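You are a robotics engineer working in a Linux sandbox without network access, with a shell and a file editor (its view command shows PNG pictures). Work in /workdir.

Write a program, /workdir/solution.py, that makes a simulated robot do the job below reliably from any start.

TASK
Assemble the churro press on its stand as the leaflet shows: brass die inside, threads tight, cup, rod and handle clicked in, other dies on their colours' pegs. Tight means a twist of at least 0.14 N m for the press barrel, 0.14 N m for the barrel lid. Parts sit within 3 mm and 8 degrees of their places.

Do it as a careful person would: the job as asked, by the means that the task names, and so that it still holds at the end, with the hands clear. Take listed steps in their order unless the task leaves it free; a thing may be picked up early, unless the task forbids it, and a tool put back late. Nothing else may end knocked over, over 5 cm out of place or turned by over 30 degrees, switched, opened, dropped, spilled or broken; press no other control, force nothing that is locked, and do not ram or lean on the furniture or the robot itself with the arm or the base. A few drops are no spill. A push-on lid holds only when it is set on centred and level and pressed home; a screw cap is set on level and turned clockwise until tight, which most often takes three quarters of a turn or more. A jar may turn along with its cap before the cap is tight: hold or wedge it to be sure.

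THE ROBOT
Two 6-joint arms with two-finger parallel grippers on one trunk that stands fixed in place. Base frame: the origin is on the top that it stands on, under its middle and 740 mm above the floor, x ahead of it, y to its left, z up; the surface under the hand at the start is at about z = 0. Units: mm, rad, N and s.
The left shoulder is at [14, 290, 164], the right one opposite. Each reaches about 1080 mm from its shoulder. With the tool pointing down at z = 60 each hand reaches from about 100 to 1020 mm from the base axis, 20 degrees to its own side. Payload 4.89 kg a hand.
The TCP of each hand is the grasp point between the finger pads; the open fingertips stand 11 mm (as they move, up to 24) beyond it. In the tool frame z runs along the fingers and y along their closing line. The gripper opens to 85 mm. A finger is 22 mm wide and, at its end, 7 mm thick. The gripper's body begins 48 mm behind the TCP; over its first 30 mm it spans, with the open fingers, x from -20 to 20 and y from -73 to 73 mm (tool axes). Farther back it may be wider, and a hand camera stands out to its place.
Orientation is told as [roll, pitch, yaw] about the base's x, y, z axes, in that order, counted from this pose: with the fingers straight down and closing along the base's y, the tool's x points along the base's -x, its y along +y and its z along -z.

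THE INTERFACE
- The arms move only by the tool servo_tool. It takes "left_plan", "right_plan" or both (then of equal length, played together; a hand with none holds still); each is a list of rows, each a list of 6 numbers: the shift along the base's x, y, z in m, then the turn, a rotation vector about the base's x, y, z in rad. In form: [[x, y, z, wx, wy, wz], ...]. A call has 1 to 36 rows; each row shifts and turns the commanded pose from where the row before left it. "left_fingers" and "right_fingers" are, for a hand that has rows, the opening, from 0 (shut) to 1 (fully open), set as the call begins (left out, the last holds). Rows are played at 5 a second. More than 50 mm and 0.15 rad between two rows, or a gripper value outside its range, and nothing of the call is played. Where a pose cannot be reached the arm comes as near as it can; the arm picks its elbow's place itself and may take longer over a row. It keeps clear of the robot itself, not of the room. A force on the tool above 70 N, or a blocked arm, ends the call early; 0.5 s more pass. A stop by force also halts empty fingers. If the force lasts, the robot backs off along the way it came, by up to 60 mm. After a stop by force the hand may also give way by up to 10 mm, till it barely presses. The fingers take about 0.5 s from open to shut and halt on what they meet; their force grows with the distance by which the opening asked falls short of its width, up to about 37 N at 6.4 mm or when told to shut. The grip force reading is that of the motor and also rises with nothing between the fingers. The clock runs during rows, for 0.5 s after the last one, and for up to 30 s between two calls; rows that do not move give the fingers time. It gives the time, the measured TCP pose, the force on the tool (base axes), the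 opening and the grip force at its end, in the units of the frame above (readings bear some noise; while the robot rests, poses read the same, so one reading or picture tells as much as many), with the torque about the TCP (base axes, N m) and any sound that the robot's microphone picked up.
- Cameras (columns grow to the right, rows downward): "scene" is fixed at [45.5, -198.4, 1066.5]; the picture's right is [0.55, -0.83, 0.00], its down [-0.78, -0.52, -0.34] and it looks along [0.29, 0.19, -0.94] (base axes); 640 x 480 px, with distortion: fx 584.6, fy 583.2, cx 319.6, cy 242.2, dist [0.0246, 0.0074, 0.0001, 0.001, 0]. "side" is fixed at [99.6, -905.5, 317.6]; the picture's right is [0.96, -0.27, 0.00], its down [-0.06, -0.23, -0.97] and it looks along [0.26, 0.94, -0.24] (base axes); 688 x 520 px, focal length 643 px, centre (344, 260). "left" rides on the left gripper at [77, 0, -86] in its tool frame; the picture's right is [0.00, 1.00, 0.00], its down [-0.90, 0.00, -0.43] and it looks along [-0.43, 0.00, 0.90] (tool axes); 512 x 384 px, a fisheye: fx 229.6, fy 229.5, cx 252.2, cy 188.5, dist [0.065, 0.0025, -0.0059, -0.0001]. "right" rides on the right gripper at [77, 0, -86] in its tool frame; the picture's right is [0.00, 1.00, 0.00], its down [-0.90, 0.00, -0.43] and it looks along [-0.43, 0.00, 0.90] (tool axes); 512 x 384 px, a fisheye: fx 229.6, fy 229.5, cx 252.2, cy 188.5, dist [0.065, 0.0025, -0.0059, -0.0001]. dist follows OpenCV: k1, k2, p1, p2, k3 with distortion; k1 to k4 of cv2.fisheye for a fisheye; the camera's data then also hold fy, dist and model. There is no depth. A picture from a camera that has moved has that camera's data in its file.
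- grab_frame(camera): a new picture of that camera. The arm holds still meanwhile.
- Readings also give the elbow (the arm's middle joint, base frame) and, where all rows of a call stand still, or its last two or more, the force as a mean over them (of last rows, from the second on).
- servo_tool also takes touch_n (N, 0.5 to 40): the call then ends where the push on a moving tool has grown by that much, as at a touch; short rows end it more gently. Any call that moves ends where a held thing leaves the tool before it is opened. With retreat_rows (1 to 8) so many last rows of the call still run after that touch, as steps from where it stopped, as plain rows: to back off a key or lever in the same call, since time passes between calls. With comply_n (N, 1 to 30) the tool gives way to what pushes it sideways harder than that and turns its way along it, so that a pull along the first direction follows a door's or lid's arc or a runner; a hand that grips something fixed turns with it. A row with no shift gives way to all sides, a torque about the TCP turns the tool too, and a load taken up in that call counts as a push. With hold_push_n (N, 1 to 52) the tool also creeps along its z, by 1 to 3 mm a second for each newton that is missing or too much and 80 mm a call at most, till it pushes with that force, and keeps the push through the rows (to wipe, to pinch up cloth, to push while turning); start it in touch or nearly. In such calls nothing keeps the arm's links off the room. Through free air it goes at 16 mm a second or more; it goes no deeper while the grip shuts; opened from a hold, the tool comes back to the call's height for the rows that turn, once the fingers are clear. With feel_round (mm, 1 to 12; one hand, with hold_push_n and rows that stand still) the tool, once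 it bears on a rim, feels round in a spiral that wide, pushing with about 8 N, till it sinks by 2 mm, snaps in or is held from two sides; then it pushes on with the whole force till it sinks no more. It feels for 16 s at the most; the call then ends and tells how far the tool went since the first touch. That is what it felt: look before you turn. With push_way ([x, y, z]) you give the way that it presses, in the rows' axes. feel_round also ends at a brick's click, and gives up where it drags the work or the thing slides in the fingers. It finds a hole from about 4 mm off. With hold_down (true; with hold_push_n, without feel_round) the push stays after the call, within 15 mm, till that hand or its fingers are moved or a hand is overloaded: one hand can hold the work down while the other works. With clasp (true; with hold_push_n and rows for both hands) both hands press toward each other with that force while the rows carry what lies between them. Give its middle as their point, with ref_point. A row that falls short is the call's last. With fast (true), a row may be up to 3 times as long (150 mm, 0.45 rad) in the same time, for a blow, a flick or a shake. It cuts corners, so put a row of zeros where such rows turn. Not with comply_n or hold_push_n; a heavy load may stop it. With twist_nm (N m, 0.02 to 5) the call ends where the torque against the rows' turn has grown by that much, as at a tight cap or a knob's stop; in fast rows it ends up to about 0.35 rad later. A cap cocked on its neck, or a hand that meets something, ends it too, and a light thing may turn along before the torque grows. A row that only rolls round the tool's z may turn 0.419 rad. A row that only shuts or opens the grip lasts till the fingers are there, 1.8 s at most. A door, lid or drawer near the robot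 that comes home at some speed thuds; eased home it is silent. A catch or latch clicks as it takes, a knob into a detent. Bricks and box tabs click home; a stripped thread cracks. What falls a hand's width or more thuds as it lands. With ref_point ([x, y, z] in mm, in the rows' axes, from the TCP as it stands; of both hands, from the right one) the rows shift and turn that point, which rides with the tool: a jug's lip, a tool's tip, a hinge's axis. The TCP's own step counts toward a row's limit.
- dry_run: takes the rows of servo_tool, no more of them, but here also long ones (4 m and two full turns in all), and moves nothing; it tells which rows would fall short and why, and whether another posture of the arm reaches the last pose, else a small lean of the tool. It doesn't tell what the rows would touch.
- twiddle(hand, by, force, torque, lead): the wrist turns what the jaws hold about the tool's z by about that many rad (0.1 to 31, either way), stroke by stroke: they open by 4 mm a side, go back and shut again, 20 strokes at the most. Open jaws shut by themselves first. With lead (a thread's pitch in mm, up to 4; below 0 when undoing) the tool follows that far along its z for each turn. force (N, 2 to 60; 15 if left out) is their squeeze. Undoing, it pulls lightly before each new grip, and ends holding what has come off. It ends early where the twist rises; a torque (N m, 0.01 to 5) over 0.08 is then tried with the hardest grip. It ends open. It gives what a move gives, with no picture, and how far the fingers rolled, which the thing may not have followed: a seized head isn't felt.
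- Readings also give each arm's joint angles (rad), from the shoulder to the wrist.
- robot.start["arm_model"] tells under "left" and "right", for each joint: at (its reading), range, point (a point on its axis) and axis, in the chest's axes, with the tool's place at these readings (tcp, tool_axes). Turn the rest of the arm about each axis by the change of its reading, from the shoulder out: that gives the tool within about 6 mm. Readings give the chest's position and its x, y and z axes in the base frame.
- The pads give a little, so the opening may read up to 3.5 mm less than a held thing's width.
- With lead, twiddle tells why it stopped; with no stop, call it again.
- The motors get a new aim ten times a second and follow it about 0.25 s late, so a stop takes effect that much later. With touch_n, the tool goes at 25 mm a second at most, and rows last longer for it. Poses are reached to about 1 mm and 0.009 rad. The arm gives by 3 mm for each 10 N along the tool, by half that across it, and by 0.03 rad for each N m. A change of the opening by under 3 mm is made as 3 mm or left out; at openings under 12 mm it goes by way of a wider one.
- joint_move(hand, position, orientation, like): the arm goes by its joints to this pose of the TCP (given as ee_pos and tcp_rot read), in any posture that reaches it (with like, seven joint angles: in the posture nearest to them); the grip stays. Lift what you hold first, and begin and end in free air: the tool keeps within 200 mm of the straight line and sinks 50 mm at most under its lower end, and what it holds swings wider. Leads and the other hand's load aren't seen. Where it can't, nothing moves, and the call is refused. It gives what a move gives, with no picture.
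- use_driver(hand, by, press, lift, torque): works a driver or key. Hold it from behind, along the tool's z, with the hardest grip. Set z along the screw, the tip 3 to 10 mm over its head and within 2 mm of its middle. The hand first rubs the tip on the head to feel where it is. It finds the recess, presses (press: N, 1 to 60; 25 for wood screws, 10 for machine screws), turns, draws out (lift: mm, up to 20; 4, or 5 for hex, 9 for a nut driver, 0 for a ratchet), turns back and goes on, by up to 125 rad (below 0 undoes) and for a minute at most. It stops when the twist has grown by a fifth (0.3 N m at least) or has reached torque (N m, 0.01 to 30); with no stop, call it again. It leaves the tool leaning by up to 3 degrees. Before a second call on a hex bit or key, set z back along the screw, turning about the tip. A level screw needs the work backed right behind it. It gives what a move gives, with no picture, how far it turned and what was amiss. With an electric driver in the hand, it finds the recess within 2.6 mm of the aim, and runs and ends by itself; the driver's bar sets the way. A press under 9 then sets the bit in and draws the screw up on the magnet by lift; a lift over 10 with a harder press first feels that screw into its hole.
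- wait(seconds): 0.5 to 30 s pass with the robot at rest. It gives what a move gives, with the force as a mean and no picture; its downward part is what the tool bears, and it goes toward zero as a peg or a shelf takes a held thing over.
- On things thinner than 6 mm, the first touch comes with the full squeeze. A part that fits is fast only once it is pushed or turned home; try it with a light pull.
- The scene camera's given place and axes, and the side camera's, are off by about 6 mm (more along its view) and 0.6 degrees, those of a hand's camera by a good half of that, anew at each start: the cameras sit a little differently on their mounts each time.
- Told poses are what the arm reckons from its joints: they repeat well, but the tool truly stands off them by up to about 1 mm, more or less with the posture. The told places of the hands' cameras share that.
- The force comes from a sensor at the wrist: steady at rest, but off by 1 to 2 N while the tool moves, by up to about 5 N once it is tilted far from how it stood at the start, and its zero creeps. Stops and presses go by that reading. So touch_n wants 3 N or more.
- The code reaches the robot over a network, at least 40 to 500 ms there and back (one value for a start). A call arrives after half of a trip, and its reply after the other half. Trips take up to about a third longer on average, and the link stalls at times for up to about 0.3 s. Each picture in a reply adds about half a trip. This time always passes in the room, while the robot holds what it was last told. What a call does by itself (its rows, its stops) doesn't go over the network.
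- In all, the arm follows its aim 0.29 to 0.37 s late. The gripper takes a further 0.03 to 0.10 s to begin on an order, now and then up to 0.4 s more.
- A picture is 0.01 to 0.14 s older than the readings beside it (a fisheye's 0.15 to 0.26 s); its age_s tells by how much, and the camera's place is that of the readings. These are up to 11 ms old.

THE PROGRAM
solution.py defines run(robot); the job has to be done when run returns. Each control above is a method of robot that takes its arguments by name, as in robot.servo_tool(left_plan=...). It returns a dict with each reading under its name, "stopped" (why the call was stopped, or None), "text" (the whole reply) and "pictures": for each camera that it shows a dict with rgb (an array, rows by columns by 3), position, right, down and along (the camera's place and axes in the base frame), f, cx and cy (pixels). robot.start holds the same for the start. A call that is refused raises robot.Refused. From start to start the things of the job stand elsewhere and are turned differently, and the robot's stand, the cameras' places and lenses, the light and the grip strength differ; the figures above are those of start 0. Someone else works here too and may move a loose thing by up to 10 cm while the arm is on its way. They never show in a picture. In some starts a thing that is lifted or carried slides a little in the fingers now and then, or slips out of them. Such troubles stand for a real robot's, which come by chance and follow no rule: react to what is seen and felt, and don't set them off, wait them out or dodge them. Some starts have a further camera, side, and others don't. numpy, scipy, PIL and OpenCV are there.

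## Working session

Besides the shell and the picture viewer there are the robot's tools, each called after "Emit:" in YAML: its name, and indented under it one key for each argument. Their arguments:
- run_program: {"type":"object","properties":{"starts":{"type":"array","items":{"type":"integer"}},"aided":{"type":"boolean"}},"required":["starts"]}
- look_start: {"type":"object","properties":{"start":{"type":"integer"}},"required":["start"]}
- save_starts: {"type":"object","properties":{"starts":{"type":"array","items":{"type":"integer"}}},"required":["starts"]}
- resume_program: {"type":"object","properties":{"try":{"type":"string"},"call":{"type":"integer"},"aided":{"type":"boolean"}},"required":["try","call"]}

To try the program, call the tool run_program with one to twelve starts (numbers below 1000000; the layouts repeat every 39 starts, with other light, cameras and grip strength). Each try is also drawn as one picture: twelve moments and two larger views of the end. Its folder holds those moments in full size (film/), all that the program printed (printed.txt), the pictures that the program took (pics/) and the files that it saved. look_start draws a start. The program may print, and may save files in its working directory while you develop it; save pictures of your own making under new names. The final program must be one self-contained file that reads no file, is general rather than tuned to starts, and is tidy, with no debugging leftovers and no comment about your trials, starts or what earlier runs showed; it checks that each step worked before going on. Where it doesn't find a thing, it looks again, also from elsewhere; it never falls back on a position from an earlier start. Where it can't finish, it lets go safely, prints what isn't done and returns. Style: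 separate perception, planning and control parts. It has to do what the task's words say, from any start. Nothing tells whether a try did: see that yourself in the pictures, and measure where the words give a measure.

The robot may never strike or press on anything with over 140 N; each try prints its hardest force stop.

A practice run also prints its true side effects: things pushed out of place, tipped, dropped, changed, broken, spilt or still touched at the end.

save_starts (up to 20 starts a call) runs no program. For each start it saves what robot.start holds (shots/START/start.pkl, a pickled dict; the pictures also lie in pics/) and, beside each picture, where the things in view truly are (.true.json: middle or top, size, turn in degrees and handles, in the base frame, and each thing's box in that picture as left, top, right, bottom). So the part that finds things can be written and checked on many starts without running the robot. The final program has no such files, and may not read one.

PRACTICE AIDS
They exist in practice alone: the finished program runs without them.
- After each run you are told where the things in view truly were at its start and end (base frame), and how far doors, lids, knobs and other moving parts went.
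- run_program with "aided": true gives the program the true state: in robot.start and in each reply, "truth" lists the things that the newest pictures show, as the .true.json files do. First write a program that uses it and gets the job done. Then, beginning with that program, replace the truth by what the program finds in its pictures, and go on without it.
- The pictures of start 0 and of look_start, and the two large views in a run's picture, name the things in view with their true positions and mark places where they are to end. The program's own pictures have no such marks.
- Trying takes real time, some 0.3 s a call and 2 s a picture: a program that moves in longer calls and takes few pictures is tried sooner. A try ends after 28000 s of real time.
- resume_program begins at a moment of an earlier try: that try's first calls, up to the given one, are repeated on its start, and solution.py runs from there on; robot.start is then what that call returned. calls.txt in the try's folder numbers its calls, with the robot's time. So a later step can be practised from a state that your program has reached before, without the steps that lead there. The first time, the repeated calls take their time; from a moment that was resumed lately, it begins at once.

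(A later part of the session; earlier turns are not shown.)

View /workdir/view/a.jpg

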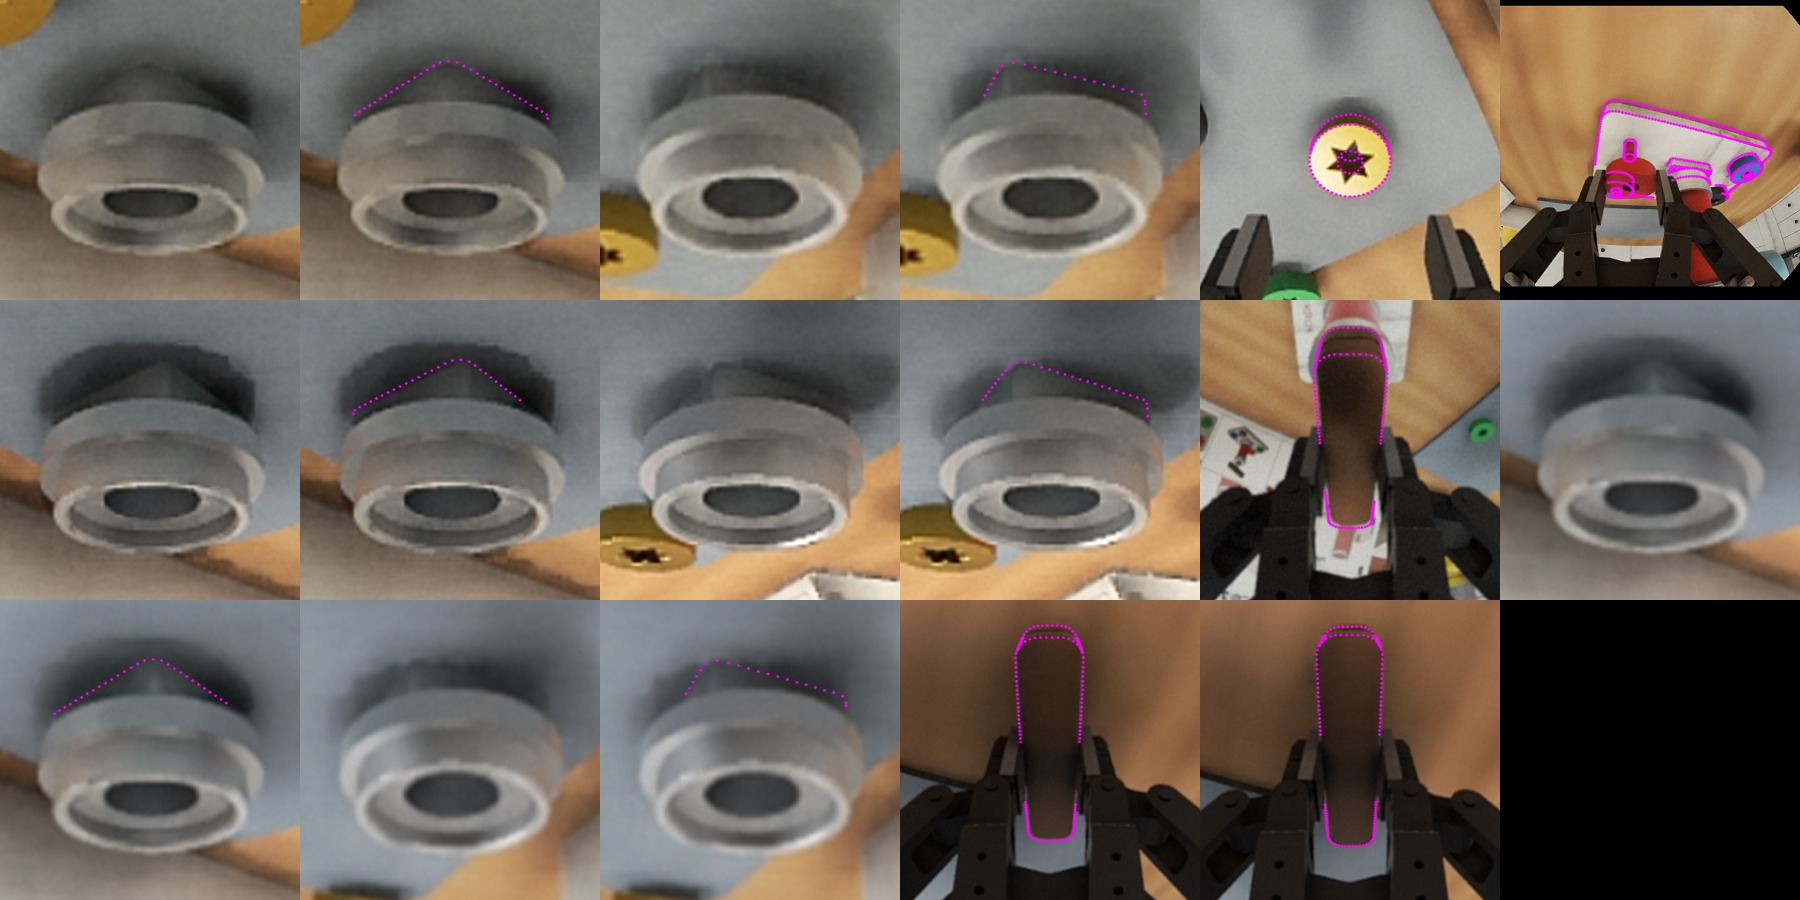

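```bash
cd /workdir; wc src/*.py; cat src/a_geometry.py src/b_things.py
```

```text
  232  1103  9600 src/a_geometry.py
   96   811  5522 src/b_things.py
  182  1096  9212 src/c_camera.py
  338  2099 17618 src/d_detect.py
  349  2367 18646 src/e_planning.py
  210   905  8935 src/f_control.py
  167   888  8234 src/g_look.py
  267  1083 11158 src/h_job.py
 1841 10352 88925 total
"""Assembles the churro press on its stand, in the order of the leaflet.

The file has five parts: geometry (poses and shapes), perception (cameras,
detection, model fitting), planning (kinematics, clearance, grasps), control
(arm motions and contact skills) and the job itself.  Lengths are in mm.
"""
import copy
import itertools
from functools import cached_property

import cv2
import numpy as np
from scipy import ndimage
from scipy.spatial.distance import cdist
from scipy.spatial.transform import Rotation, Slerp

# ============================================================================
# Geometry
# ============================================================================

X, Y, Z = np.eye(3)
TOOL_DOWN = np.diag([-1.0, 1.0, -1.0])


def turn(vector):
    return cv2.Rodrigues(np.asarray(vector, float))[0]


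def turn_vector(matrix):
    return Rotation.from_matrix(matrix).as_rotvec()


def pose(position=(0, 0, 0), rotation=np.eye(3)):
    """A 4 x 4 frame, or a stack of them."""
    matrix = np.zeros(np.broadcast_shapes(np.shape(position)[:-1], np.shape(rotation)[:-2]) + (4, 4))
    matrix[..., :3, :3], matrix[..., :3, 3], matrix[..., 3, 3] = rotation, position, 1
    return matrix


def spin(angle):
    return pose(rotation=turn(Z * angle))


def shifted(frame, shift):
    return pose(frame[..., :3, 3] + shift, frame[..., :3, :3])


def invert(frame):
    return pose(-frame[:3, :3].T @ frame[:3, 3], frame[:3, :3].T)


def apply(frame, points):
    moved = np.asarray(points) @ np.swapaxes(frame[..., :3, :3], -1, -2)
    return moved + (frame[:3, 3] if frame.ndim == 2 else frame[..., None, :3, 3])


def norm(vector):
    return float(np.linalg.norm(vector))


def unit(vectors):
    return vectors / (np.linalg.norm(vectors, axis=-1, keepdims=True) + 1e-12)


def wrap(angle, period=2 * np.pi):
    return (angle + period / 2) % period - period / 2


def heading(angle):
    return np.array([np.cos(angle), np.sin(angle), 0.0])


def bearing(vector):
    return float(np.arctan2(vector[1], vector[0]))


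def angle_between(a, b):
    return float(np.arctan2(norm(np.cross(a, b)), np.dot(a, b)))


def swing(a, b):
    """The shortest rotation that takes direction a to direction b."""
    axis = np.cross(a, b)
    if norm(axis) < 1e-9:
        axis = np.cross(a, X if abs(a[0]) < 0.9 else Y)
    return turn(unit(axis) * angle_between(a, b))


def tool_rotation(yaw, pitch=0.0):
    """Fingers down; a positive pitch raises the hand camera."""
    return turn(Z * yaw) @ turn(Y * pitch) @ TOOL_DOWN


class Prism:
    """An upright rounded rectangle, hollow if it has a wall thickness."""

    def __init__(self, half, corner, bottom, top, wall=None, centre=(0, 0), colour=None):
        self.half, self.corner = np.array(half, float), corner
        self.bottom, self.top, self.wall = bottom, top, wall
        self.centre, self.colour = np.array(centre, float), colour
        self.low = np.append(self.centre - self.half, bottom)
        self.high = np.append(self.centre + self.half, top)

    def moved(self, shift):
        return Prism(self.half, self.corner, self.bottom + shift[2], self.top + shift[2], self.wall,
                     self.centre + shift[:2], self.colour)

    def distance(self, points):
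        q = np.abs(points[..., :2] - self.centre) - self.half + self.corner
        side = (np.hypot(np.maximum(q[..., 0], 0), np.maximum(q[..., 1], 0))
                + np.minimum(np.maximum(q[..., 0], q[..., 1]), 0) - self.corner)
        if self.wall:
            side = np.maximum(side, -side - self.wall)
        face = np.maximum(self.bottom - points[..., 2], points[..., 2] - self.top)
        return (np.hypot(np.maximum(side, 0), np.maximum(face, 0))
                + np.minimum(np.maximum(side, face), 0))

    def contour(self, inset, spacing):
        """Evenly spaced points of the outline, with their outward normals."""
        radius = max(self.corner - inset, 0.2)
        core = self.half - inset - radius
        points, normals = [], []
        for quarter, sign in enumerate(((1, 1), (-1, 1), (-1, -1), (1, -1))):
            start = quarter * np.pi / 2
            out = heading(start)[:2]
            length = 2 * core[1 - quarter % 2]
            count = int(round(length / spacing))
            back = (np.arange(count) + 0.5) / max(count, 1) * length
            points.append(core * sign + radius * out + back[:, None] * [out[1], -out[0]])
            normals.append(np.tile(out, (count, 1)))
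            count = int(round(radius * np.pi / 2 / spacing))
            angles = start + (np.arange(count) + 0.5) / max(count, 1) * np.pi / 2
            arc = np.column_stack([np.cos(angles), np.sin(angles)])
            points.append(core * sign + radius * arc)
            normals.append(arc)
        return np.vstack(points) + self.centre, np.vstack(normals)

    def edges(self, eye, spacing):
        """Points and tangents of the rims and of the silhouette seen from eye."""
        points, tangents = [], []
        spacing = min(spacing, self.half.min() / 2.5)
        for inset in (0, self.wall) if self.wall else (0,):
            flat, normals = self.contour(inset, spacing)
            for height in (self.bottom, self.top):
                points.append(np.column_stack([flat, np.full(len(flat), height)]))
                tangents.append(np.column_stack([-normals[:, 1], normals[:, 0], 0 * flat[:, 0]]))
        count = max(int((self.top - self.bottom) / spacing), 1)
        heights = self.bottom + (np.arange(count) + 0.5) / count * (self.top - self.bottom)
        for flat in self.grazing_points(eye[:2]):
            points.append(np.column_stack([np.tile(flat, (count, 1)), heights]))
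            tangents.append(np.tile(Z, (count, 1)))
        return np.vstack(points), np.vstack(tangents)

    def grazing_points(self, eye):
        if self.distance(np.append(eye, self.top)) < 3 or np.all(np.abs(eye - self.centre) < self.half):
            return []
        found = []
        for sign in itertools.product((-1, 1), repeat=2):
            hub = self.centre + (self.half - self.corner) * sign
            spread = np.arccos(min(self.corner / norm(eye - hub), 1))
            found += [hub + self.corner * heading(bearing(eye - hub) + s * spread)[:2] for s in (-1, 1)]
        sides = [wrap(bearing(p - eye) - bearing(self.centre - eye)) for p in found]
        return [found[int(np.argmin(sides))], found[int(np.argmax(sides))]]

    def blocks(self, points, eye, margin):
        """Which of the points does this prism, grown by margin, hide from eye?"""
        way = eye - points
        way = np.where(np.abs(way) < 1e-9, 1e-9, way)
        near, far = (self.low - margin - points) / way, (self.high + margin - points) / way
        enter = np.maximum(np.minimum(near, far).max(axis=1), 0)
        leave = np.minimum(np.maximum(near, far).min(axis=1), 1)
        hit = np.flatnonzero(enter < leave)
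        steps = enter[hit, None] + (leave - enter)[hit, None] * np.linspace(0.01, 0.99, 24)
        samples = points[hit, None] + steps[..., None] * way[hit, None]
        hidden = np.zeros(len(points), bool)
        hidden[hit] = (self.distance(samples) < margin).any(axis=1)
        return hidden


def tube(outer, inner, bottom, top, centre=(0, 0), colour=None):
    return Prism((outer, outer), outer, bottom, top, outer - inner if inner else None, centre, colour)


def box(x_range, y_range, z_range, corner=1.0):
    low, high = np.transpose([sorted(x_range), sorted(y_range)])
    return Prism((high - low) / 2, corner, min(z_range), max(z_range), centre=(high + low) / 2)


class Shape:
    """A union of prisms; z = 0 is the foot of the thing and z is its axis."""

    def __init__(self, *prisms):
        self.prisms = prisms
        self.low = np.min([p.low for p in prisms], axis=0)
        self.high = np.max([p.high for p in prisms], axis=0)
        self.height, self.middle = self.high[2], (self.low + self.high) / 2

    def distance(self, points):
        return np.min([p.distance(points) for p in self.prisms], axis=0)

    def blocks(self, points, eye, margin):
        return np.any([p.blocks(points, eye, margin) for p in self.prisms], axis=0)

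    def edges(self, eye, spacing):
        parts = [p.edges(eye, spacing) for p in self.prisms]
        points, tangents = (np.vstack(column) for column in zip(*parts))
        seen = ~self.blocks(points, eye, -0.15)
        return points[seen], tangents[seen]

    def skin(self, spacing):
        """Points on the outer walls."""
        rings = [(p.contour(0, min(spacing, p.half.min()))[0], z) for p in self.prisms
                 for z in np.linspace(p.bottom, p.top, int((p.top - p.bottom) / spacing) + 2)]
        return np.vstack([np.column_stack([flat, np.full(len(flat), z)]) for flat, z in rings])

    def core(self, spacing):
        """Points inside the walls that have the thing's own colour."""
        rings = [(p.contour(min(p.wall or np.inf, p.half.min()) / 2, min(spacing, p.half.min() / 2))[0], z)
                 for p in self.prisms if p.colour is None
                 for z in np.linspace(p.bottom, p.top, int((p.top - p.bottom) / spacing) + 3)[1:-1]]
        return np.vstack([np.column_stack([flat, np.full(len(flat), z)]) for flat, z in rings])


class Spheres:
    """A rough body made of balls."""

    def __init__(self, centres, radii):
        self.centres, self.radii = centres, radii
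        self.low, self.high = (centres - radii[:, None]).min(axis=0), (centres + radii[:, None]).max(axis=0)

    def distance(self, points):
        return (cdist(points, self.centres) - self.radii).min(axis=1)


# ============================================================================
# The things
# ============================================================================

SLAB_TOP, BOARD_TOP = 18.0, 8.0
PEGS = {"red": (-72, 35), "blue": (72, 35), "green": (-72, -35), "black": (72, -35)}
STAND = Shape(Prism((102.5, 67.5), 12, 0, SLAB_TOP), Prism((24.5, 24.5), 0.3, SLAB_TOP, 28, 3),
              *[tube(5, 0, SLAB_TOP, 36.5, centre, name) for name, centre in PEGS.items()])
BOARD = Shape(Prism((117.5, 145), 12, 0, BOARD_TOP))
HOLDER, HOLDER_PLACE = Shape(tube(11, 7, 0, 11)), (75, 95, BOARD_TOP)
LEAFLET = Shape(box((0, 193), (-210, 210), (0, 3)), box((60, 170), (-150, 150), (0, 90)))
LEAFLET_FACE = Shape(box((0, 313), (-210, 210), (-3, 0)))
LEAFLET_SLOPE = pose(rotation=turn(-Y * 1.01))
MAST = Shape(box((-150, 75), (-50, 50), (0, 220), 30), box((-150, 30), (-90, 40), (220, 700), 30))


class Part:
    """One piece of the kit.

    bands:  (width, bottom, top) of the walls by which it may be gripped
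    seat:   the place of its foot in the stand's frame when it is mounted
    rest:   the height of its foot when it is set on, before any push or turn
    entry:  the height of its foot at which it first meets the press
    order:  how often it looks the same in a full turn, 0 if it is round
    """

    def __init__(self, name, colour, shape, bands, seat, entry, rest=None, order=0, joint="loose", reversible=False):
        self.name, self.colour, self.shape, self.bands = name, colour, shape, bands
        self.seat, self.entry, self.rest = np.array(seat, float), entry, seat[2] if rest is None else rest
        self.order, self.joint, self.reversible = order, joint, reversible
        self.skin, self.core = shape.skin(9), shape.core(12)
        self.oblong = shape.high[0] > shape.high[1]


def die(colour, seat, **fit):
    return Part(f"{colour} die", colour, Shape(tube(20.25, 6.25, 0, 14)), [(40.5, 0, 14)], seat, reversible=True, **fit)


CUP = Part("nozzle cup", "steel", Shape(Prism((20, 20), 4, 0, 12), tube(29, 12, 12, 22), tube(25, 21.7, 22, 30),
                                        tube(21.7, 12, 22, 24)),
           [(58, 12, 22)], (0, 0, 19), entry=28, rest=20, order=4, joint="snap")
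BRASS_DIE = die("brass", (0, 0, 43), entry=49, rest=44)
BARREL = Part("press barrel", "red", Shape(tube(28.7, 25.5, 0, 14, colour="steel"), tube(25.2, 22, 14, 98),
                                           tube(25.2, 22, 98, 110, colour="steel")),
              [(50.4, 16, 110)], (0, 0, 39), entry=57, rest=45, joint="thread")
PISTON = Part("piston", "white", Shape(tube(21, 0, 0, 14), tube(9.5, 4.75, 14, 26)),
              [(19, 14, 26), (42, 0, 14)], (0, 0, 57), entry=149, rest=134, joint="slide")
ROD = Part("piston rod", "steel", Shape(tube(4.2, 0, 0, 12), tube(8.3, 0, 12, 15), tube(6, 0, 15, 125),
                                        tube(4.2, 0, 125, 135)),
           [(12, 17, 125)], (0, 0, 71), entry=149, rest=72, joint="snap")
LID = Part("barrel lid", "steel", Shape(tube(29.5, 6.75, 11, 17), tube(29.5, 26, 0, 11)),
           [(59, 0, 17)], (0, 0, 139), entry=206, rest=145, joint="thread")
RING = Part("buffer ring", "black", Shape(tube(12.8, 6.6, 0, 16)),
            [(25.6, 0, 16)], (0, 0, 156), entry=206, reversible=True)
HANDLE = Part("cross handle", "brown", Shape(Prism((55, 12), 8, 0, 22)),
              [(24, 0, 22)], (0, 0, 196), entry=206, rest=197, order=2, joint="snap")
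SPARE_DIES = [die(colour, (*PEGS[colour], SLAB_TOP), entry=38) for colour in ("black", "blue", "green", "red")]
PARTS = [CUP, BRASS_DIE, BARREL, PISTON, ROD, LID, RING, HANDLE, *SPARE_DIES]

FULL_OPENING = 85.0
CAMERA_PLACE = np.array([77.0, 0.0, -86.0])


def tip_reach(opening):
    """How far the fingertips stand beyond the TCP."""
    return np.sqrt(57.5 ** 2 - (opening / 2 - 5.5) ** 2) - 33.0


def gripper_bodies(tool, opening):
    """Pads, finger links and palm as (shape, pose) pairs."""
    tip, gap = tip_reach(opening), opening / 2
    bodies = [(Shape(box((-37, 37), (-42, 42), (-142, -62), 25)), tool)]
    for side in (-1, 1):
        pad = box((-11, 11), (side * gap, side * (gap + 7)), (tip - 37, tip))
        joint = box((-19, 19), (side * (gap + 1), side * (gap + 32)), (tip - 57, tip - 37))
        bodies.append((Shape(pad, joint), tool))
        root, end = np.array([0, side * 13.2, -77.5]), np.array([0, side * (gap + 7.5), tip - 44.5])
        links = Shape(box((-19.5, 19.5), (-6, 6), (0, 57.5)), box((-14, 14), (0, side * 36), (0, 57.5)))
        bodies.append((links, tool @ pose(root, swing(Z, end - root))))
    return bodies


def hand_spheres(opening):
    """Centres and radii, in the tool frame, of balls that outline the hand and its camera."""
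    tip, gap = tip_reach(opening), opening / 2
    finger = [(x, y, tip - back, 0) for x in (-11, -4, 4, 11) for y in (gap, gap + 7) for back in (0, 6, 14, 25)]
    finger += [(x, gap + 9, tip - 33, 8) for x in (-5, 5)]
    finger += [(x, gap + y, tip - 47, 13) for x in (-9, 9) for y in (14, 23)]
    finger += [(x, 13 + (gap - 5) * t, -77 + (tip + 33) * t, 9) for x in (-12, 0, 12) for t in (0.35, 0.7)]
    finger += [(0, 50 + (gap - 28) * t, -92 + (tip + 35) * t, 17) for t in (0, 0.4, 0.8)]
    finger += [(x, 18, z, 26) for x in (-14, 14) for z in (-88, -120)]
    middle = [(0, 0, -87, 25), (82, 0, -98, 38), (50, 0, -120, 24), (0, 0, -155, 48), (0, 0, -200, 50), (0, 0, -248, 60)]
    balls = np.vstack([finger, np.multiply(finger, (1, -1, 1, 1)), middle])
    return balls[:, :3], balls[:, 3]
```

```bash
cd /workdir; cat src/e_planning.py
```

```text
# ============================================================================
# Planning
# ============================================================================

FAR = 30.0            # gaps are not told apart beyond this
LEAST_GAP = 1.2       # between the fingers and anything that they are not to touch
GROUND_COMFORT = 3.5  # fingertips need come no nearer to what a part stands on
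ROUTE_GAP = 18.0      # kept while travelling
APPROACH = 60.0       # length of the straight way to a grasp
HOVER = 14.0          # of a part over the press, before it is lowered


def gaps(points, radii, bodies):
    """For each set of balls its least distance from the table and from each body."""
    radii = np.broadcast_to(radii, points.shape[:-1])
    columns = [np.minimum((points[..., 2] - radii).min(axis=-1), FAR)]
    reach = radii[..., None] + FAR
    for shape, frame in bodies:
        local = apply(invert(frame), points)
        near = np.all(np.abs(local - (shape.low + shape.high) / 2) < (shape.high - shape.low) / 2 + reach, axis=-1)
        gap = np.full(near.shape, FAR)
        gap[near] = shape.distance(local[near]) - radii[near]
        columns.append(np.minimum(gap.min(axis=-1), FAR))
    return np.stack(columns, axis=-1)


def crowding(gap, comfort, least=LEAST_GAP):
    """A cost that grows as gaps fall under comfort, and is infinite under least."""
    return np.where(gap.min(axis=-1) < least, np.inf, (np.maximum(1 - gap / comfort, 0) ** 2).sum(axis=-1))


class Posture:
    """The elbow-up posture of an arm for a stack of tool poses."""

    UPPER_ARM, FOREARM, WRIST, HAND, OFFSET, ROLL_LIMIT = 425.0, 392.0, 100.0, 242.0, 134.0, 2.95

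    def __init__(self, base, tools):
        along = tools[..., :3, 2]
        self.base, self.tools = base, tools
        self.hub = tools[..., :3, 3] - self.HAND * along
        inward = -np.sign(base[1]) * self.OFFSET
        flat = self.hub - base
        span = np.hypot(flat[..., 0], flat[..., 1])
        swivel = np.arctan2(flat[..., 1], flat[..., 0]) - np.arcsin(np.clip(inward / span, -1, 1))
        out = np.stack([np.cos(swivel), np.sin(swivel), 0 * swivel], axis=-1)
        across = np.cross(Z, out)
        self.link = unit(np.cross(along, across))
        self.sideways = inward * across
        self.knuckle = self.hub - self.WRIST * self.link - self.sideways
        forward, up = ((self.knuckle - base) * out).sum(axis=-1), self.knuckle[..., 2] - base[2]
        stretch = (forward ** 2 + up ** 2 - self.UPPER_ARM ** 2 - self.FOREARM ** 2) / (2 * self.UPPER_ARM * self.FOREARM)
        bend = np.arccos(np.clip(stretch, -1, 1))
        lift = np.arctan2(forward, up) - np.arctan2(self.FOREARM * np.sin(bend), self.UPPER_ARM + self.FOREARM * np.cos(bend))
        self.elbow = base + self.UPPER_ARM * (np.sin(lift)[..., None] * out + np.cos(lift)[..., None] * Z)
        camera = tools[..., :3, 0]
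        self.roll = np.arctan2((np.cross(self.link, camera) * along).sum(axis=-1), -(self.link * camera).sum(axis=-1))
        # Each margin is 0 at the edge of what the arm can do, and 1 where it is at ease.
        self.ease = np.min([(span - 200) / 80, (forward - 90) / 80, (2.76 - bend) / 0.2, (bend - 0.35) / 0.6,
                            (0.93 - np.abs((along * across).sum(axis=-1))) / 0.2, (self.link * out).sum(axis=-1) / 0.2,
                            (self.ROLL_LIMIT - np.abs(self.roll)) / 0.25], axis=0)

    def wrist_spheres(self):
        centres = [self.knuckle + self.sideways * t for t in (-0.1, 0.45, 1)]
        centres += [self.knuckle + (self.elbow - self.knuckle) * t for t in (0.2, 0.4, 0.6)]
        return np.stack(centres, axis=-2), np.array([60, 52, 60, 50, 50, 50.0])

    def shoulder_spheres(self):
        foot = np.broadcast_to(self.base, self.hub.shape)
        centres = [foot - Z * 110, foot, foot + self.sideways * 0.55]
        centres += [foot + self.sideways + (self.elbow - foot) * t for t in np.linspace(0, 1, 8)]
        return np.stack(centres, axis=-2), np.array([85, 75, 68, 72, 62, 55, 55, 55, 55, 60, 65.0])

    def spheres(self, opening, load=np.zeros((0, 3))):
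        """The balls of hand, wrist and forearm, and the points of a load given in the tool frame."""
        hand, hand_radii = hand_spheres(opening)
        wrist, wrist_radii = self.wrist_spheres()
        centres = np.concatenate([apply(self.tools, np.vstack([load, hand])), wrist], axis=-2)
        return centres, np.concatenate([np.zeros(len(load)), hand_radii, wrist_radii])

    def strain(self):
        """A cost for postures near the arm's limits or near its own shoulder; infinite beyond them."""
        hand = apply(self.tools, [(0, 0, 0), (0, 0, -75), (82, 0, -98), (0, 0, -160), (0, 0, -245)])
        shoulder, radii = self.shoulder_spheres()
        apart = np.linalg.norm(hand[..., None, :] - shoulder[..., None, :, :], axis=-1) - radii
        ease = np.minimum(self.ease, ((apart.min(axis=-1) - (45, 65, 36, 45, 55)).min(axis=-1) - 15) / 40)
        return np.where(ease > 0, np.maximum(1 - ease, 0) ** 2, np.inf)


def lean(tools):
    """The angle of the fingers from straight down."""
    return np.arccos(np.clip(-tools[..., 2, 2], -1, 1))


def line(base, start, goal):
    """Tool poses on a straight line, with the wrist rolling the way that its limits allow."""
    ends = Posture(base, np.stack([start, goal]))
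    tilt = turn_vector(swing(start[:3, 2], goal[:3, 2]))
    size = max(norm(goal[:3, 3] - start[:3, 3]) / 10, (norm(tilt) + abs(ends.roll[1] - ends.roll[0])) / 0.06)
    share = np.linspace(0, 1, int(size) + 2)[:, None]
    tools = pose(start[:3, 3] + share * (goal[:3, 3] - start[:3, 3]),
                 Rotation.from_rotvec(share * tilt).as_matrix() @ start[:3, :3])
    roll = ends.roll[0] + share * (ends.roll[1] - ends.roll[0])
    return tools @ pose(rotation=Rotation.from_rotvec((Posture(base, tools).roll[:, None] - roll) * Z).as_matrix())


def routes(base, start, goal, opening, load, bodies, floor):
    """Free ways from start to goal, lowest first; each is a list of straight legs.

    On a long way the hand and its load stay higher than floor.
    """
    def survey(tools):
        posture = Posture(base, tools)
        centres, radii = posture.spheres(opening, load)
        return posture, gaps(centres, radii, bodies), (centres[..., 2] - radii).min(axis=-1)

    ends, end_gaps, lowest = survey(np.stack([start, goal]))
    wanted = np.minimum(end_gaps.min(axis=0), ROUTE_GAP) - 1.0
    if norm(goal[:2, 3] - start[:2, 3]) < 100:
        floor = 0
    heights = np.array([start[2, 3], goal[2, 3]])
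    level = (heights + np.maximum(floor - lowest, 0)).min()
    middle = (start[:3, 3] + goal[:3, 3]) / 2
    outward = unit((middle - base) * (1, 1, 0))
    for detour, height in itertools.product((None, 90, -70, 180), np.arange(level, max(level, 400) + 1, 30)):
        tops = np.maximum(height, heights + np.maximum(floor - lowest, 0))
        corners = [start, shifted(start, Z * (tops[0] - heights[0])), shifted(goal, Z * (tops[1] - heights[1])), goal]
        if detour is not None:
            across = line(base, corners[1], corners[2])
            corners.insert(2, shifted(across[len(across) // 2], detour * outward))
        legs = [line(base, a, b) for a, b in zip(corners, corners[1:]) if not np.allclose(a, b)]
        if not legs:
            yield legs
            return
        posture, gap, _ = survey(np.concatenate(legs))
        if np.all(gap >= wanted) and np.all(posture.ease > min(ends.ease.min(), 0) - 0.3):
            yield legs


def turns(count):
    return np.stack([spin(2 * np.pi * k / count) for k in range(count)])


def standing_cost(arm, steps, bodies, comfort, least=LEAST_GAP):
    """The cost, for each candidate, of having the hand at all the (tools, opening) steps."""
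    base, bodies = arm.base, [*bodies, arm.other.body(arm.other.home)]
    comfort = np.array([GROUND_COMFORT] + [GROUND_COMFORT if shape in (BOARD, STAND) else comfort for shape, _ in bodies])
    cost = (lean(steps[0][0]) / 0.5) ** 2
    cost += (np.linalg.norm(steps[0][0][:, :2, 3] - base[:2], axis=1) / 800) ** 6
    for tools, opening in steps:
        cost += Posture(base, tools).strain() / len(steps)
    for tools, opening in steps:
        alive = np.isfinite(cost)
        if alive.any():
            gap = gaps(*Posture(base, tools[alive]).spheres(opening), bodies)
            cost[alive] += 3 * crowding(gap, comfort, least) / len(steps)
    return cost


def stands_free(scene, arm, tool):
    return np.isfinite(standing_cost(arm, [(tool[None], FULL_OPENING)], scene.obstacles(), FAR, ROUTE_GAP)[0])


def backed(tools, distance):
    return tools @ pose((0, 0, -distance))


class Grasp:
    """A way to hold a part: the tool's pose in the part's frame, and the width held."""

    def __init__(self, tool, width, cost=0.0):
        self.tool, self.width, self.cost = tool, width, cost
        self.approach_opening = min(width + 16, FULL_OPENING)
        self.release_opening = width + 9

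    def pick_cost(self, arm, tools, bodies):
        steps = [(tools, self.width + 3), (tools, self.approach_opening), (shifted(tools, Z * 30), self.width + 3)]
        steps += [(backed(tools, share * APPROACH), self.approach_opening) for share in (0.2, 0.5, 1)]
        return standing_cost(arm, steps, bodies, comfort=10)

    def place_cost(self, arm, tools, rise, bodies):
        steps = [(tools, self.width), (tools, self.release_opening), (backed(tools, 30), self.release_opening)]
        steps += [(shifted(tools, Z * share * rise), self.width) for share in (0.3, 0.65, 1)]
        return standing_cost(arm, steps, bodies, comfort=10)


def grasps(part):
    """All grasps that close across one of the part's bands, along its y."""
    found = []
    for width, bottom, top in part.bands:
        wall = np.arange(bottom + 0.25, top, 0.5)[:, None] * Z
        tip, (centres, radii) = tip_reach(width), hand_spheres(width + 3)
        long = top - bottom > 40
        anchors = np.linspace(bottom + 20, top - 12, 6) if long else (top - 3, (top + bottom) / 2)
        depths = (-3, 1.5, 12, 20) if long else (1.5, 4, 6.5, 9, 12)
        for pitch, anchor, depth in itertools.product(np.radians(np.arange(-180, 180, 10)), anchors,
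                                                      (12, 20) if long and width > 20 else depths):
            tool = pose(Z * anchor, tool_rotation(0, pitch)) @ pose(Z * (depth - tip))
            local = apply(invert(tool), wall)
            touching = (np.abs(local[:, 0]) < 9.5) & (local[:, 2] < tip) & (local[:, 2] > tip - 36)
            if touching.sum() >= 10 and (part.shape.distance(apply(tool, centres)) - radii).min() > LEAST_GAP:
                contact = touching.sum() / min(len(wall), 44)
                off_centre = abs(local[touching, 0].mean()) / 9
                found.append(Grasp(tool, width, 5 * max(1 - contact, 0) ** 2 + off_centre ** 2))
    return found


class Goal:
    """Where a part is to be set down, from how high above, and how many turns of it are alike."""

    def __init__(self, frame, rise, order=0, is_seat=False):
        self.frame, self.rise, self.order, self.is_seat = frame, rise, order, is_seat


def seat_goal(scene, part):
    frame = scene.stand @ pose((*part.seat[:2], part.rest))
    return Goal(frame, part.entry + HOVER - part.rest, part.order, is_seat=True)


def plan_picks(scene, arms, part, goal):
    """The cheapest (arm, grasp) pairs that take a loose part to its goal, best first."""
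    start = scene.loose[part]
    count = goal.order * int(np.ceil(24 / goal.order)) if goal.order else 24
    spins = turns(count)
    usable = np.abs(spins[:, 0, 1]) < 1e-6 if part.oblong else np.ones(count, bool)
    around_start, around_goal = scene.obstacles(), scene.obstacles(without=part)
    sag = max(np.hypot(*start[:2, 2]), np.hypot(*goal.frame[:2, 2]))

    def fixed_cost(grasp):
        return grasp.cost + sag * ((apply(grasp.tool, Z * 10)[2] - part.shape.middle[2]) / 40) ** 2

    def bound(grasp):
        leans = np.array([lean(frame @ spins @ grasp.tool).min() for frame in (start, goal.frame)])
        return fixed_cost(grasp) + ((leans / 0.5) ** 2).sum() if leans.max() < 1.15 else np.inf

    options = []
    for least, grasp in sorted(((bound(g), g) for g in grasps(part)), key=lambda pair: pair[0]):
        if not np.isfinite(least) or (len(options) >= 12 and least > min(o[0] for o in options)):
            break
        held = spins @ grasp.tool
        for arm in arms:
            placing = grasp.place_cost(arm, goal.frame @ held, goal.rise, around_goal)
            alike = goal.order or count
            placing = np.tile(placing.reshape(alike, -1).min(axis=0), alike)
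            chosen = np.flatnonzero(usable & np.isfinite(placing))
            if len(chosen):
                picks = start @ held[chosen]
                cost = fixed_cost(grasp) + placing[chosen] + grasp.pick_cost(arm, picks, around_start)
                cost += arm.travel_cost(picks)
                options += [(c, arm, Grasp(held[k], grasp.width)) for c, k in zip(cost, chosen) if np.isfinite(c)]
    return [option[1:] for option in sorted(options, key=lambda option: option[0])]


def plan_places(scene, arm, grasp, goal):
    """The poses of the held part at its goal that the hand can give it, best first."""
    frames = goal.frame @ turns(goal.order or 24)
    tools = frames @ grasp.tool
    cost = grasp.place_cost(arm, tools, goal.rise, scene.obstacles()) + arm.travel_cost(tools)
    return [frames[k] for k in np.argsort(cost) if np.isfinite(cost[k])]


def free_spots(scene, part, near):
    """Level places on the table or a board with room all round, best first."""
    spots = grid(400, 20) + (340, 0, 0)
    spots = spots[np.abs(spots[:, 0] - 340) < 150]
    radius = norm(part.shape.high - part.shape.low) / 2
    rim = spots[:, None] + radius * np.array([heading(angle) for angle in np.arange(0, 6.28, 0.4)])
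    spots[:, 2] = scene.ground(spots)
    bodies = [*scene.solids(without=part), *scene.clutter, (scene.beyond, pose())]
    room = np.min([shape.distance(apply(invert(frame), spots + 10 * Z)) for shape, frame in bodies], axis=0) - radius
    merit = np.minimum(room, 70) - 0.06 * np.linalg.norm(spots - near, axis=1) - 0.15 * np.abs(spots[:, 0] - 380)
    merit[(room < 10) | (np.ptp(scene.ground(rim), axis=1) > 0)] = -np.inf
    chosen = []
    for k in np.argsort(-merit)[:np.isfinite(merit).sum()]:
        if all(norm(spots[k] - other) > 90 for other in chosen):
            chosen.append(spots[k])
    return chosen


def resting_goals(scene, part, near, spots=3):
    """Goals for putting a part down in the meantime: upright ones first, then lying ones."""
    lying = [turn(Z * yaw) @ turn(X * np.pi / 2) for yaw in np.arange(0, 6.28, np.pi / 4)]
    for ways in ([np.eye(3)] if part is not ROD else [], lying):
        for spot, way in itertools.product(free_spots(scene, part, near)[:spots], ways):
            frame = pose(spot, way) @ pose(-part.shape.middle)
            frame = shifted(frame, Z * (spot[2] - apply(frame, part.skin)[:, 2].min()))
            yield Goal(frame, 25, 2 if part.oblong and way[2, 2] < 0.5 else 0)


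def plan_fetch(scene, arms, part):
    """A goal and the picks for it: the part's seat, or else a rest from which it gets there."""
    seat, start = seat_goal(scene, part), scene.loose[part]
    picks = plan_picks(scene, arms, part, seat)
    if picks:
        return seat, picks
    trial = copy.copy(scene)
    for goal in resting_goals(scene, part, start[:3, 3]):
        trial.loose = {**scene.loose, part: goal.frame}
        picks = plan_picks(scene, arms, part, goal)
        if picks and plan_picks(trial, arms, part, seat):
            return goal, picks
    return seat, []


def plan_screwing(scene, arms, part):
    """For each arm that can: (stroke, arm, tool), the angle of a stroke and the pose at which it begins."""
    width, bottom, top = part.bands[0]
    height = part.seat[2] + max(top - 26, bottom + 3) + tip_reach(width)
    tool, options = scene.stand @ pose(Z * height, TOOL_DOWN), []
    for arm in arms:
        rolls = np.arange(2.7, -2.71, -0.1)
        tools = np.stack([tool @ spin(Posture(arm.base, tool).roll - roll) for roll in rolls])
        steps = [(tools, width), (tools, width + 10), (backed(tools, APPROACH), width + 10)]
        cost = standing_cost(arm, steps, scene.obstacles(without=part), comfort=10, least=4)
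        runs, count = ndimage.label(np.isfinite(cost))
        if count:
            run = np.flatnonzero(runs == np.bincount(runs[runs > 0]).argmax())
            options.append((0.1 * (len(run) - 1), cost[run].mean(), arm, shifted(tools[run[0]], Z * (part.rest - part.seat[2]))))
    return [(stroke, arm, tool) for stroke, cost, arm, tool in sorted(options, key=lambda o: o[1] - o[0]) if stroke > 0.5]


def plan_pressing(scene, arms, point, opening):
    """The (arm, tool) pairs that set the fingertips straight down on a point, best first."""
    tools = pose(point + Z * tip_reach(opening), TOOL_DOWN) @ turns(24)
    options = []
    for arm in arms:
        cost = standing_cost(arm, [(backed(tools, 3), opening)], scene.obstacles(), comfort=10) + arm.travel_cost(tools)
        options += [(c, arm, tool) for c, tool in zip(cost, tools) if np.isfinite(c)]
    return [option[1:] for option in sorted(options, key=lambda option: option[0])]


def plan_views(scene, arm, thing, shape, frame, earlier=(), low=False):
    """Tool poses that show a thing well, and from another side than the earlier views; best first."""
    target = apply(frame, shape.middle)
    distance = 75 + 0.3 * norm(shape.high - shape.low)
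    pitches, extras = ((-0.7, -0.85), (-35, 0, 45)) if low else ((0.5, 0.25, 0, -0.25), (0, 45, 100))
    choices = list(itertools.product(np.radians(np.arange(0, 360, 22.5)), pitches, extras))
    tools = np.stack([pose(target, tool_rotation(yaw, pitch)) @ pose((-15, 0, -distance - extra))
                      for yaw, pitch, extra in choices])
    cost = standing_cost(arm, [(tools, FULL_OPENING)], scene.obstacles(), comfort=FAR, least=ROUTE_GAP)
    cost += np.array([extra / 50 for _, _, extra in choices]) + arm.travel_cost(tools)
    eyes = apply(tools, CAMERA_PLACE[None])[:, 0]
    for view in earlier:
        apart = np.arccos(np.clip(unit(eyes - target) @ unit(view.eye - target), -1, 1))
        cost += 6 * np.maximum(1 - apart / 0.8, 0) ** 2
    sight = target + np.linspace(0.08, 0.9, 20)[:, None] * (eyes - target)[:, None]
    cost += 3 * (gaps(sight, 0.0, scene.solids(without=thing))[:, 1:].min(axis=1) < 12)
    return [tools[k] for k in np.argsort(cost) if np.isfinite(cost[k])]
```

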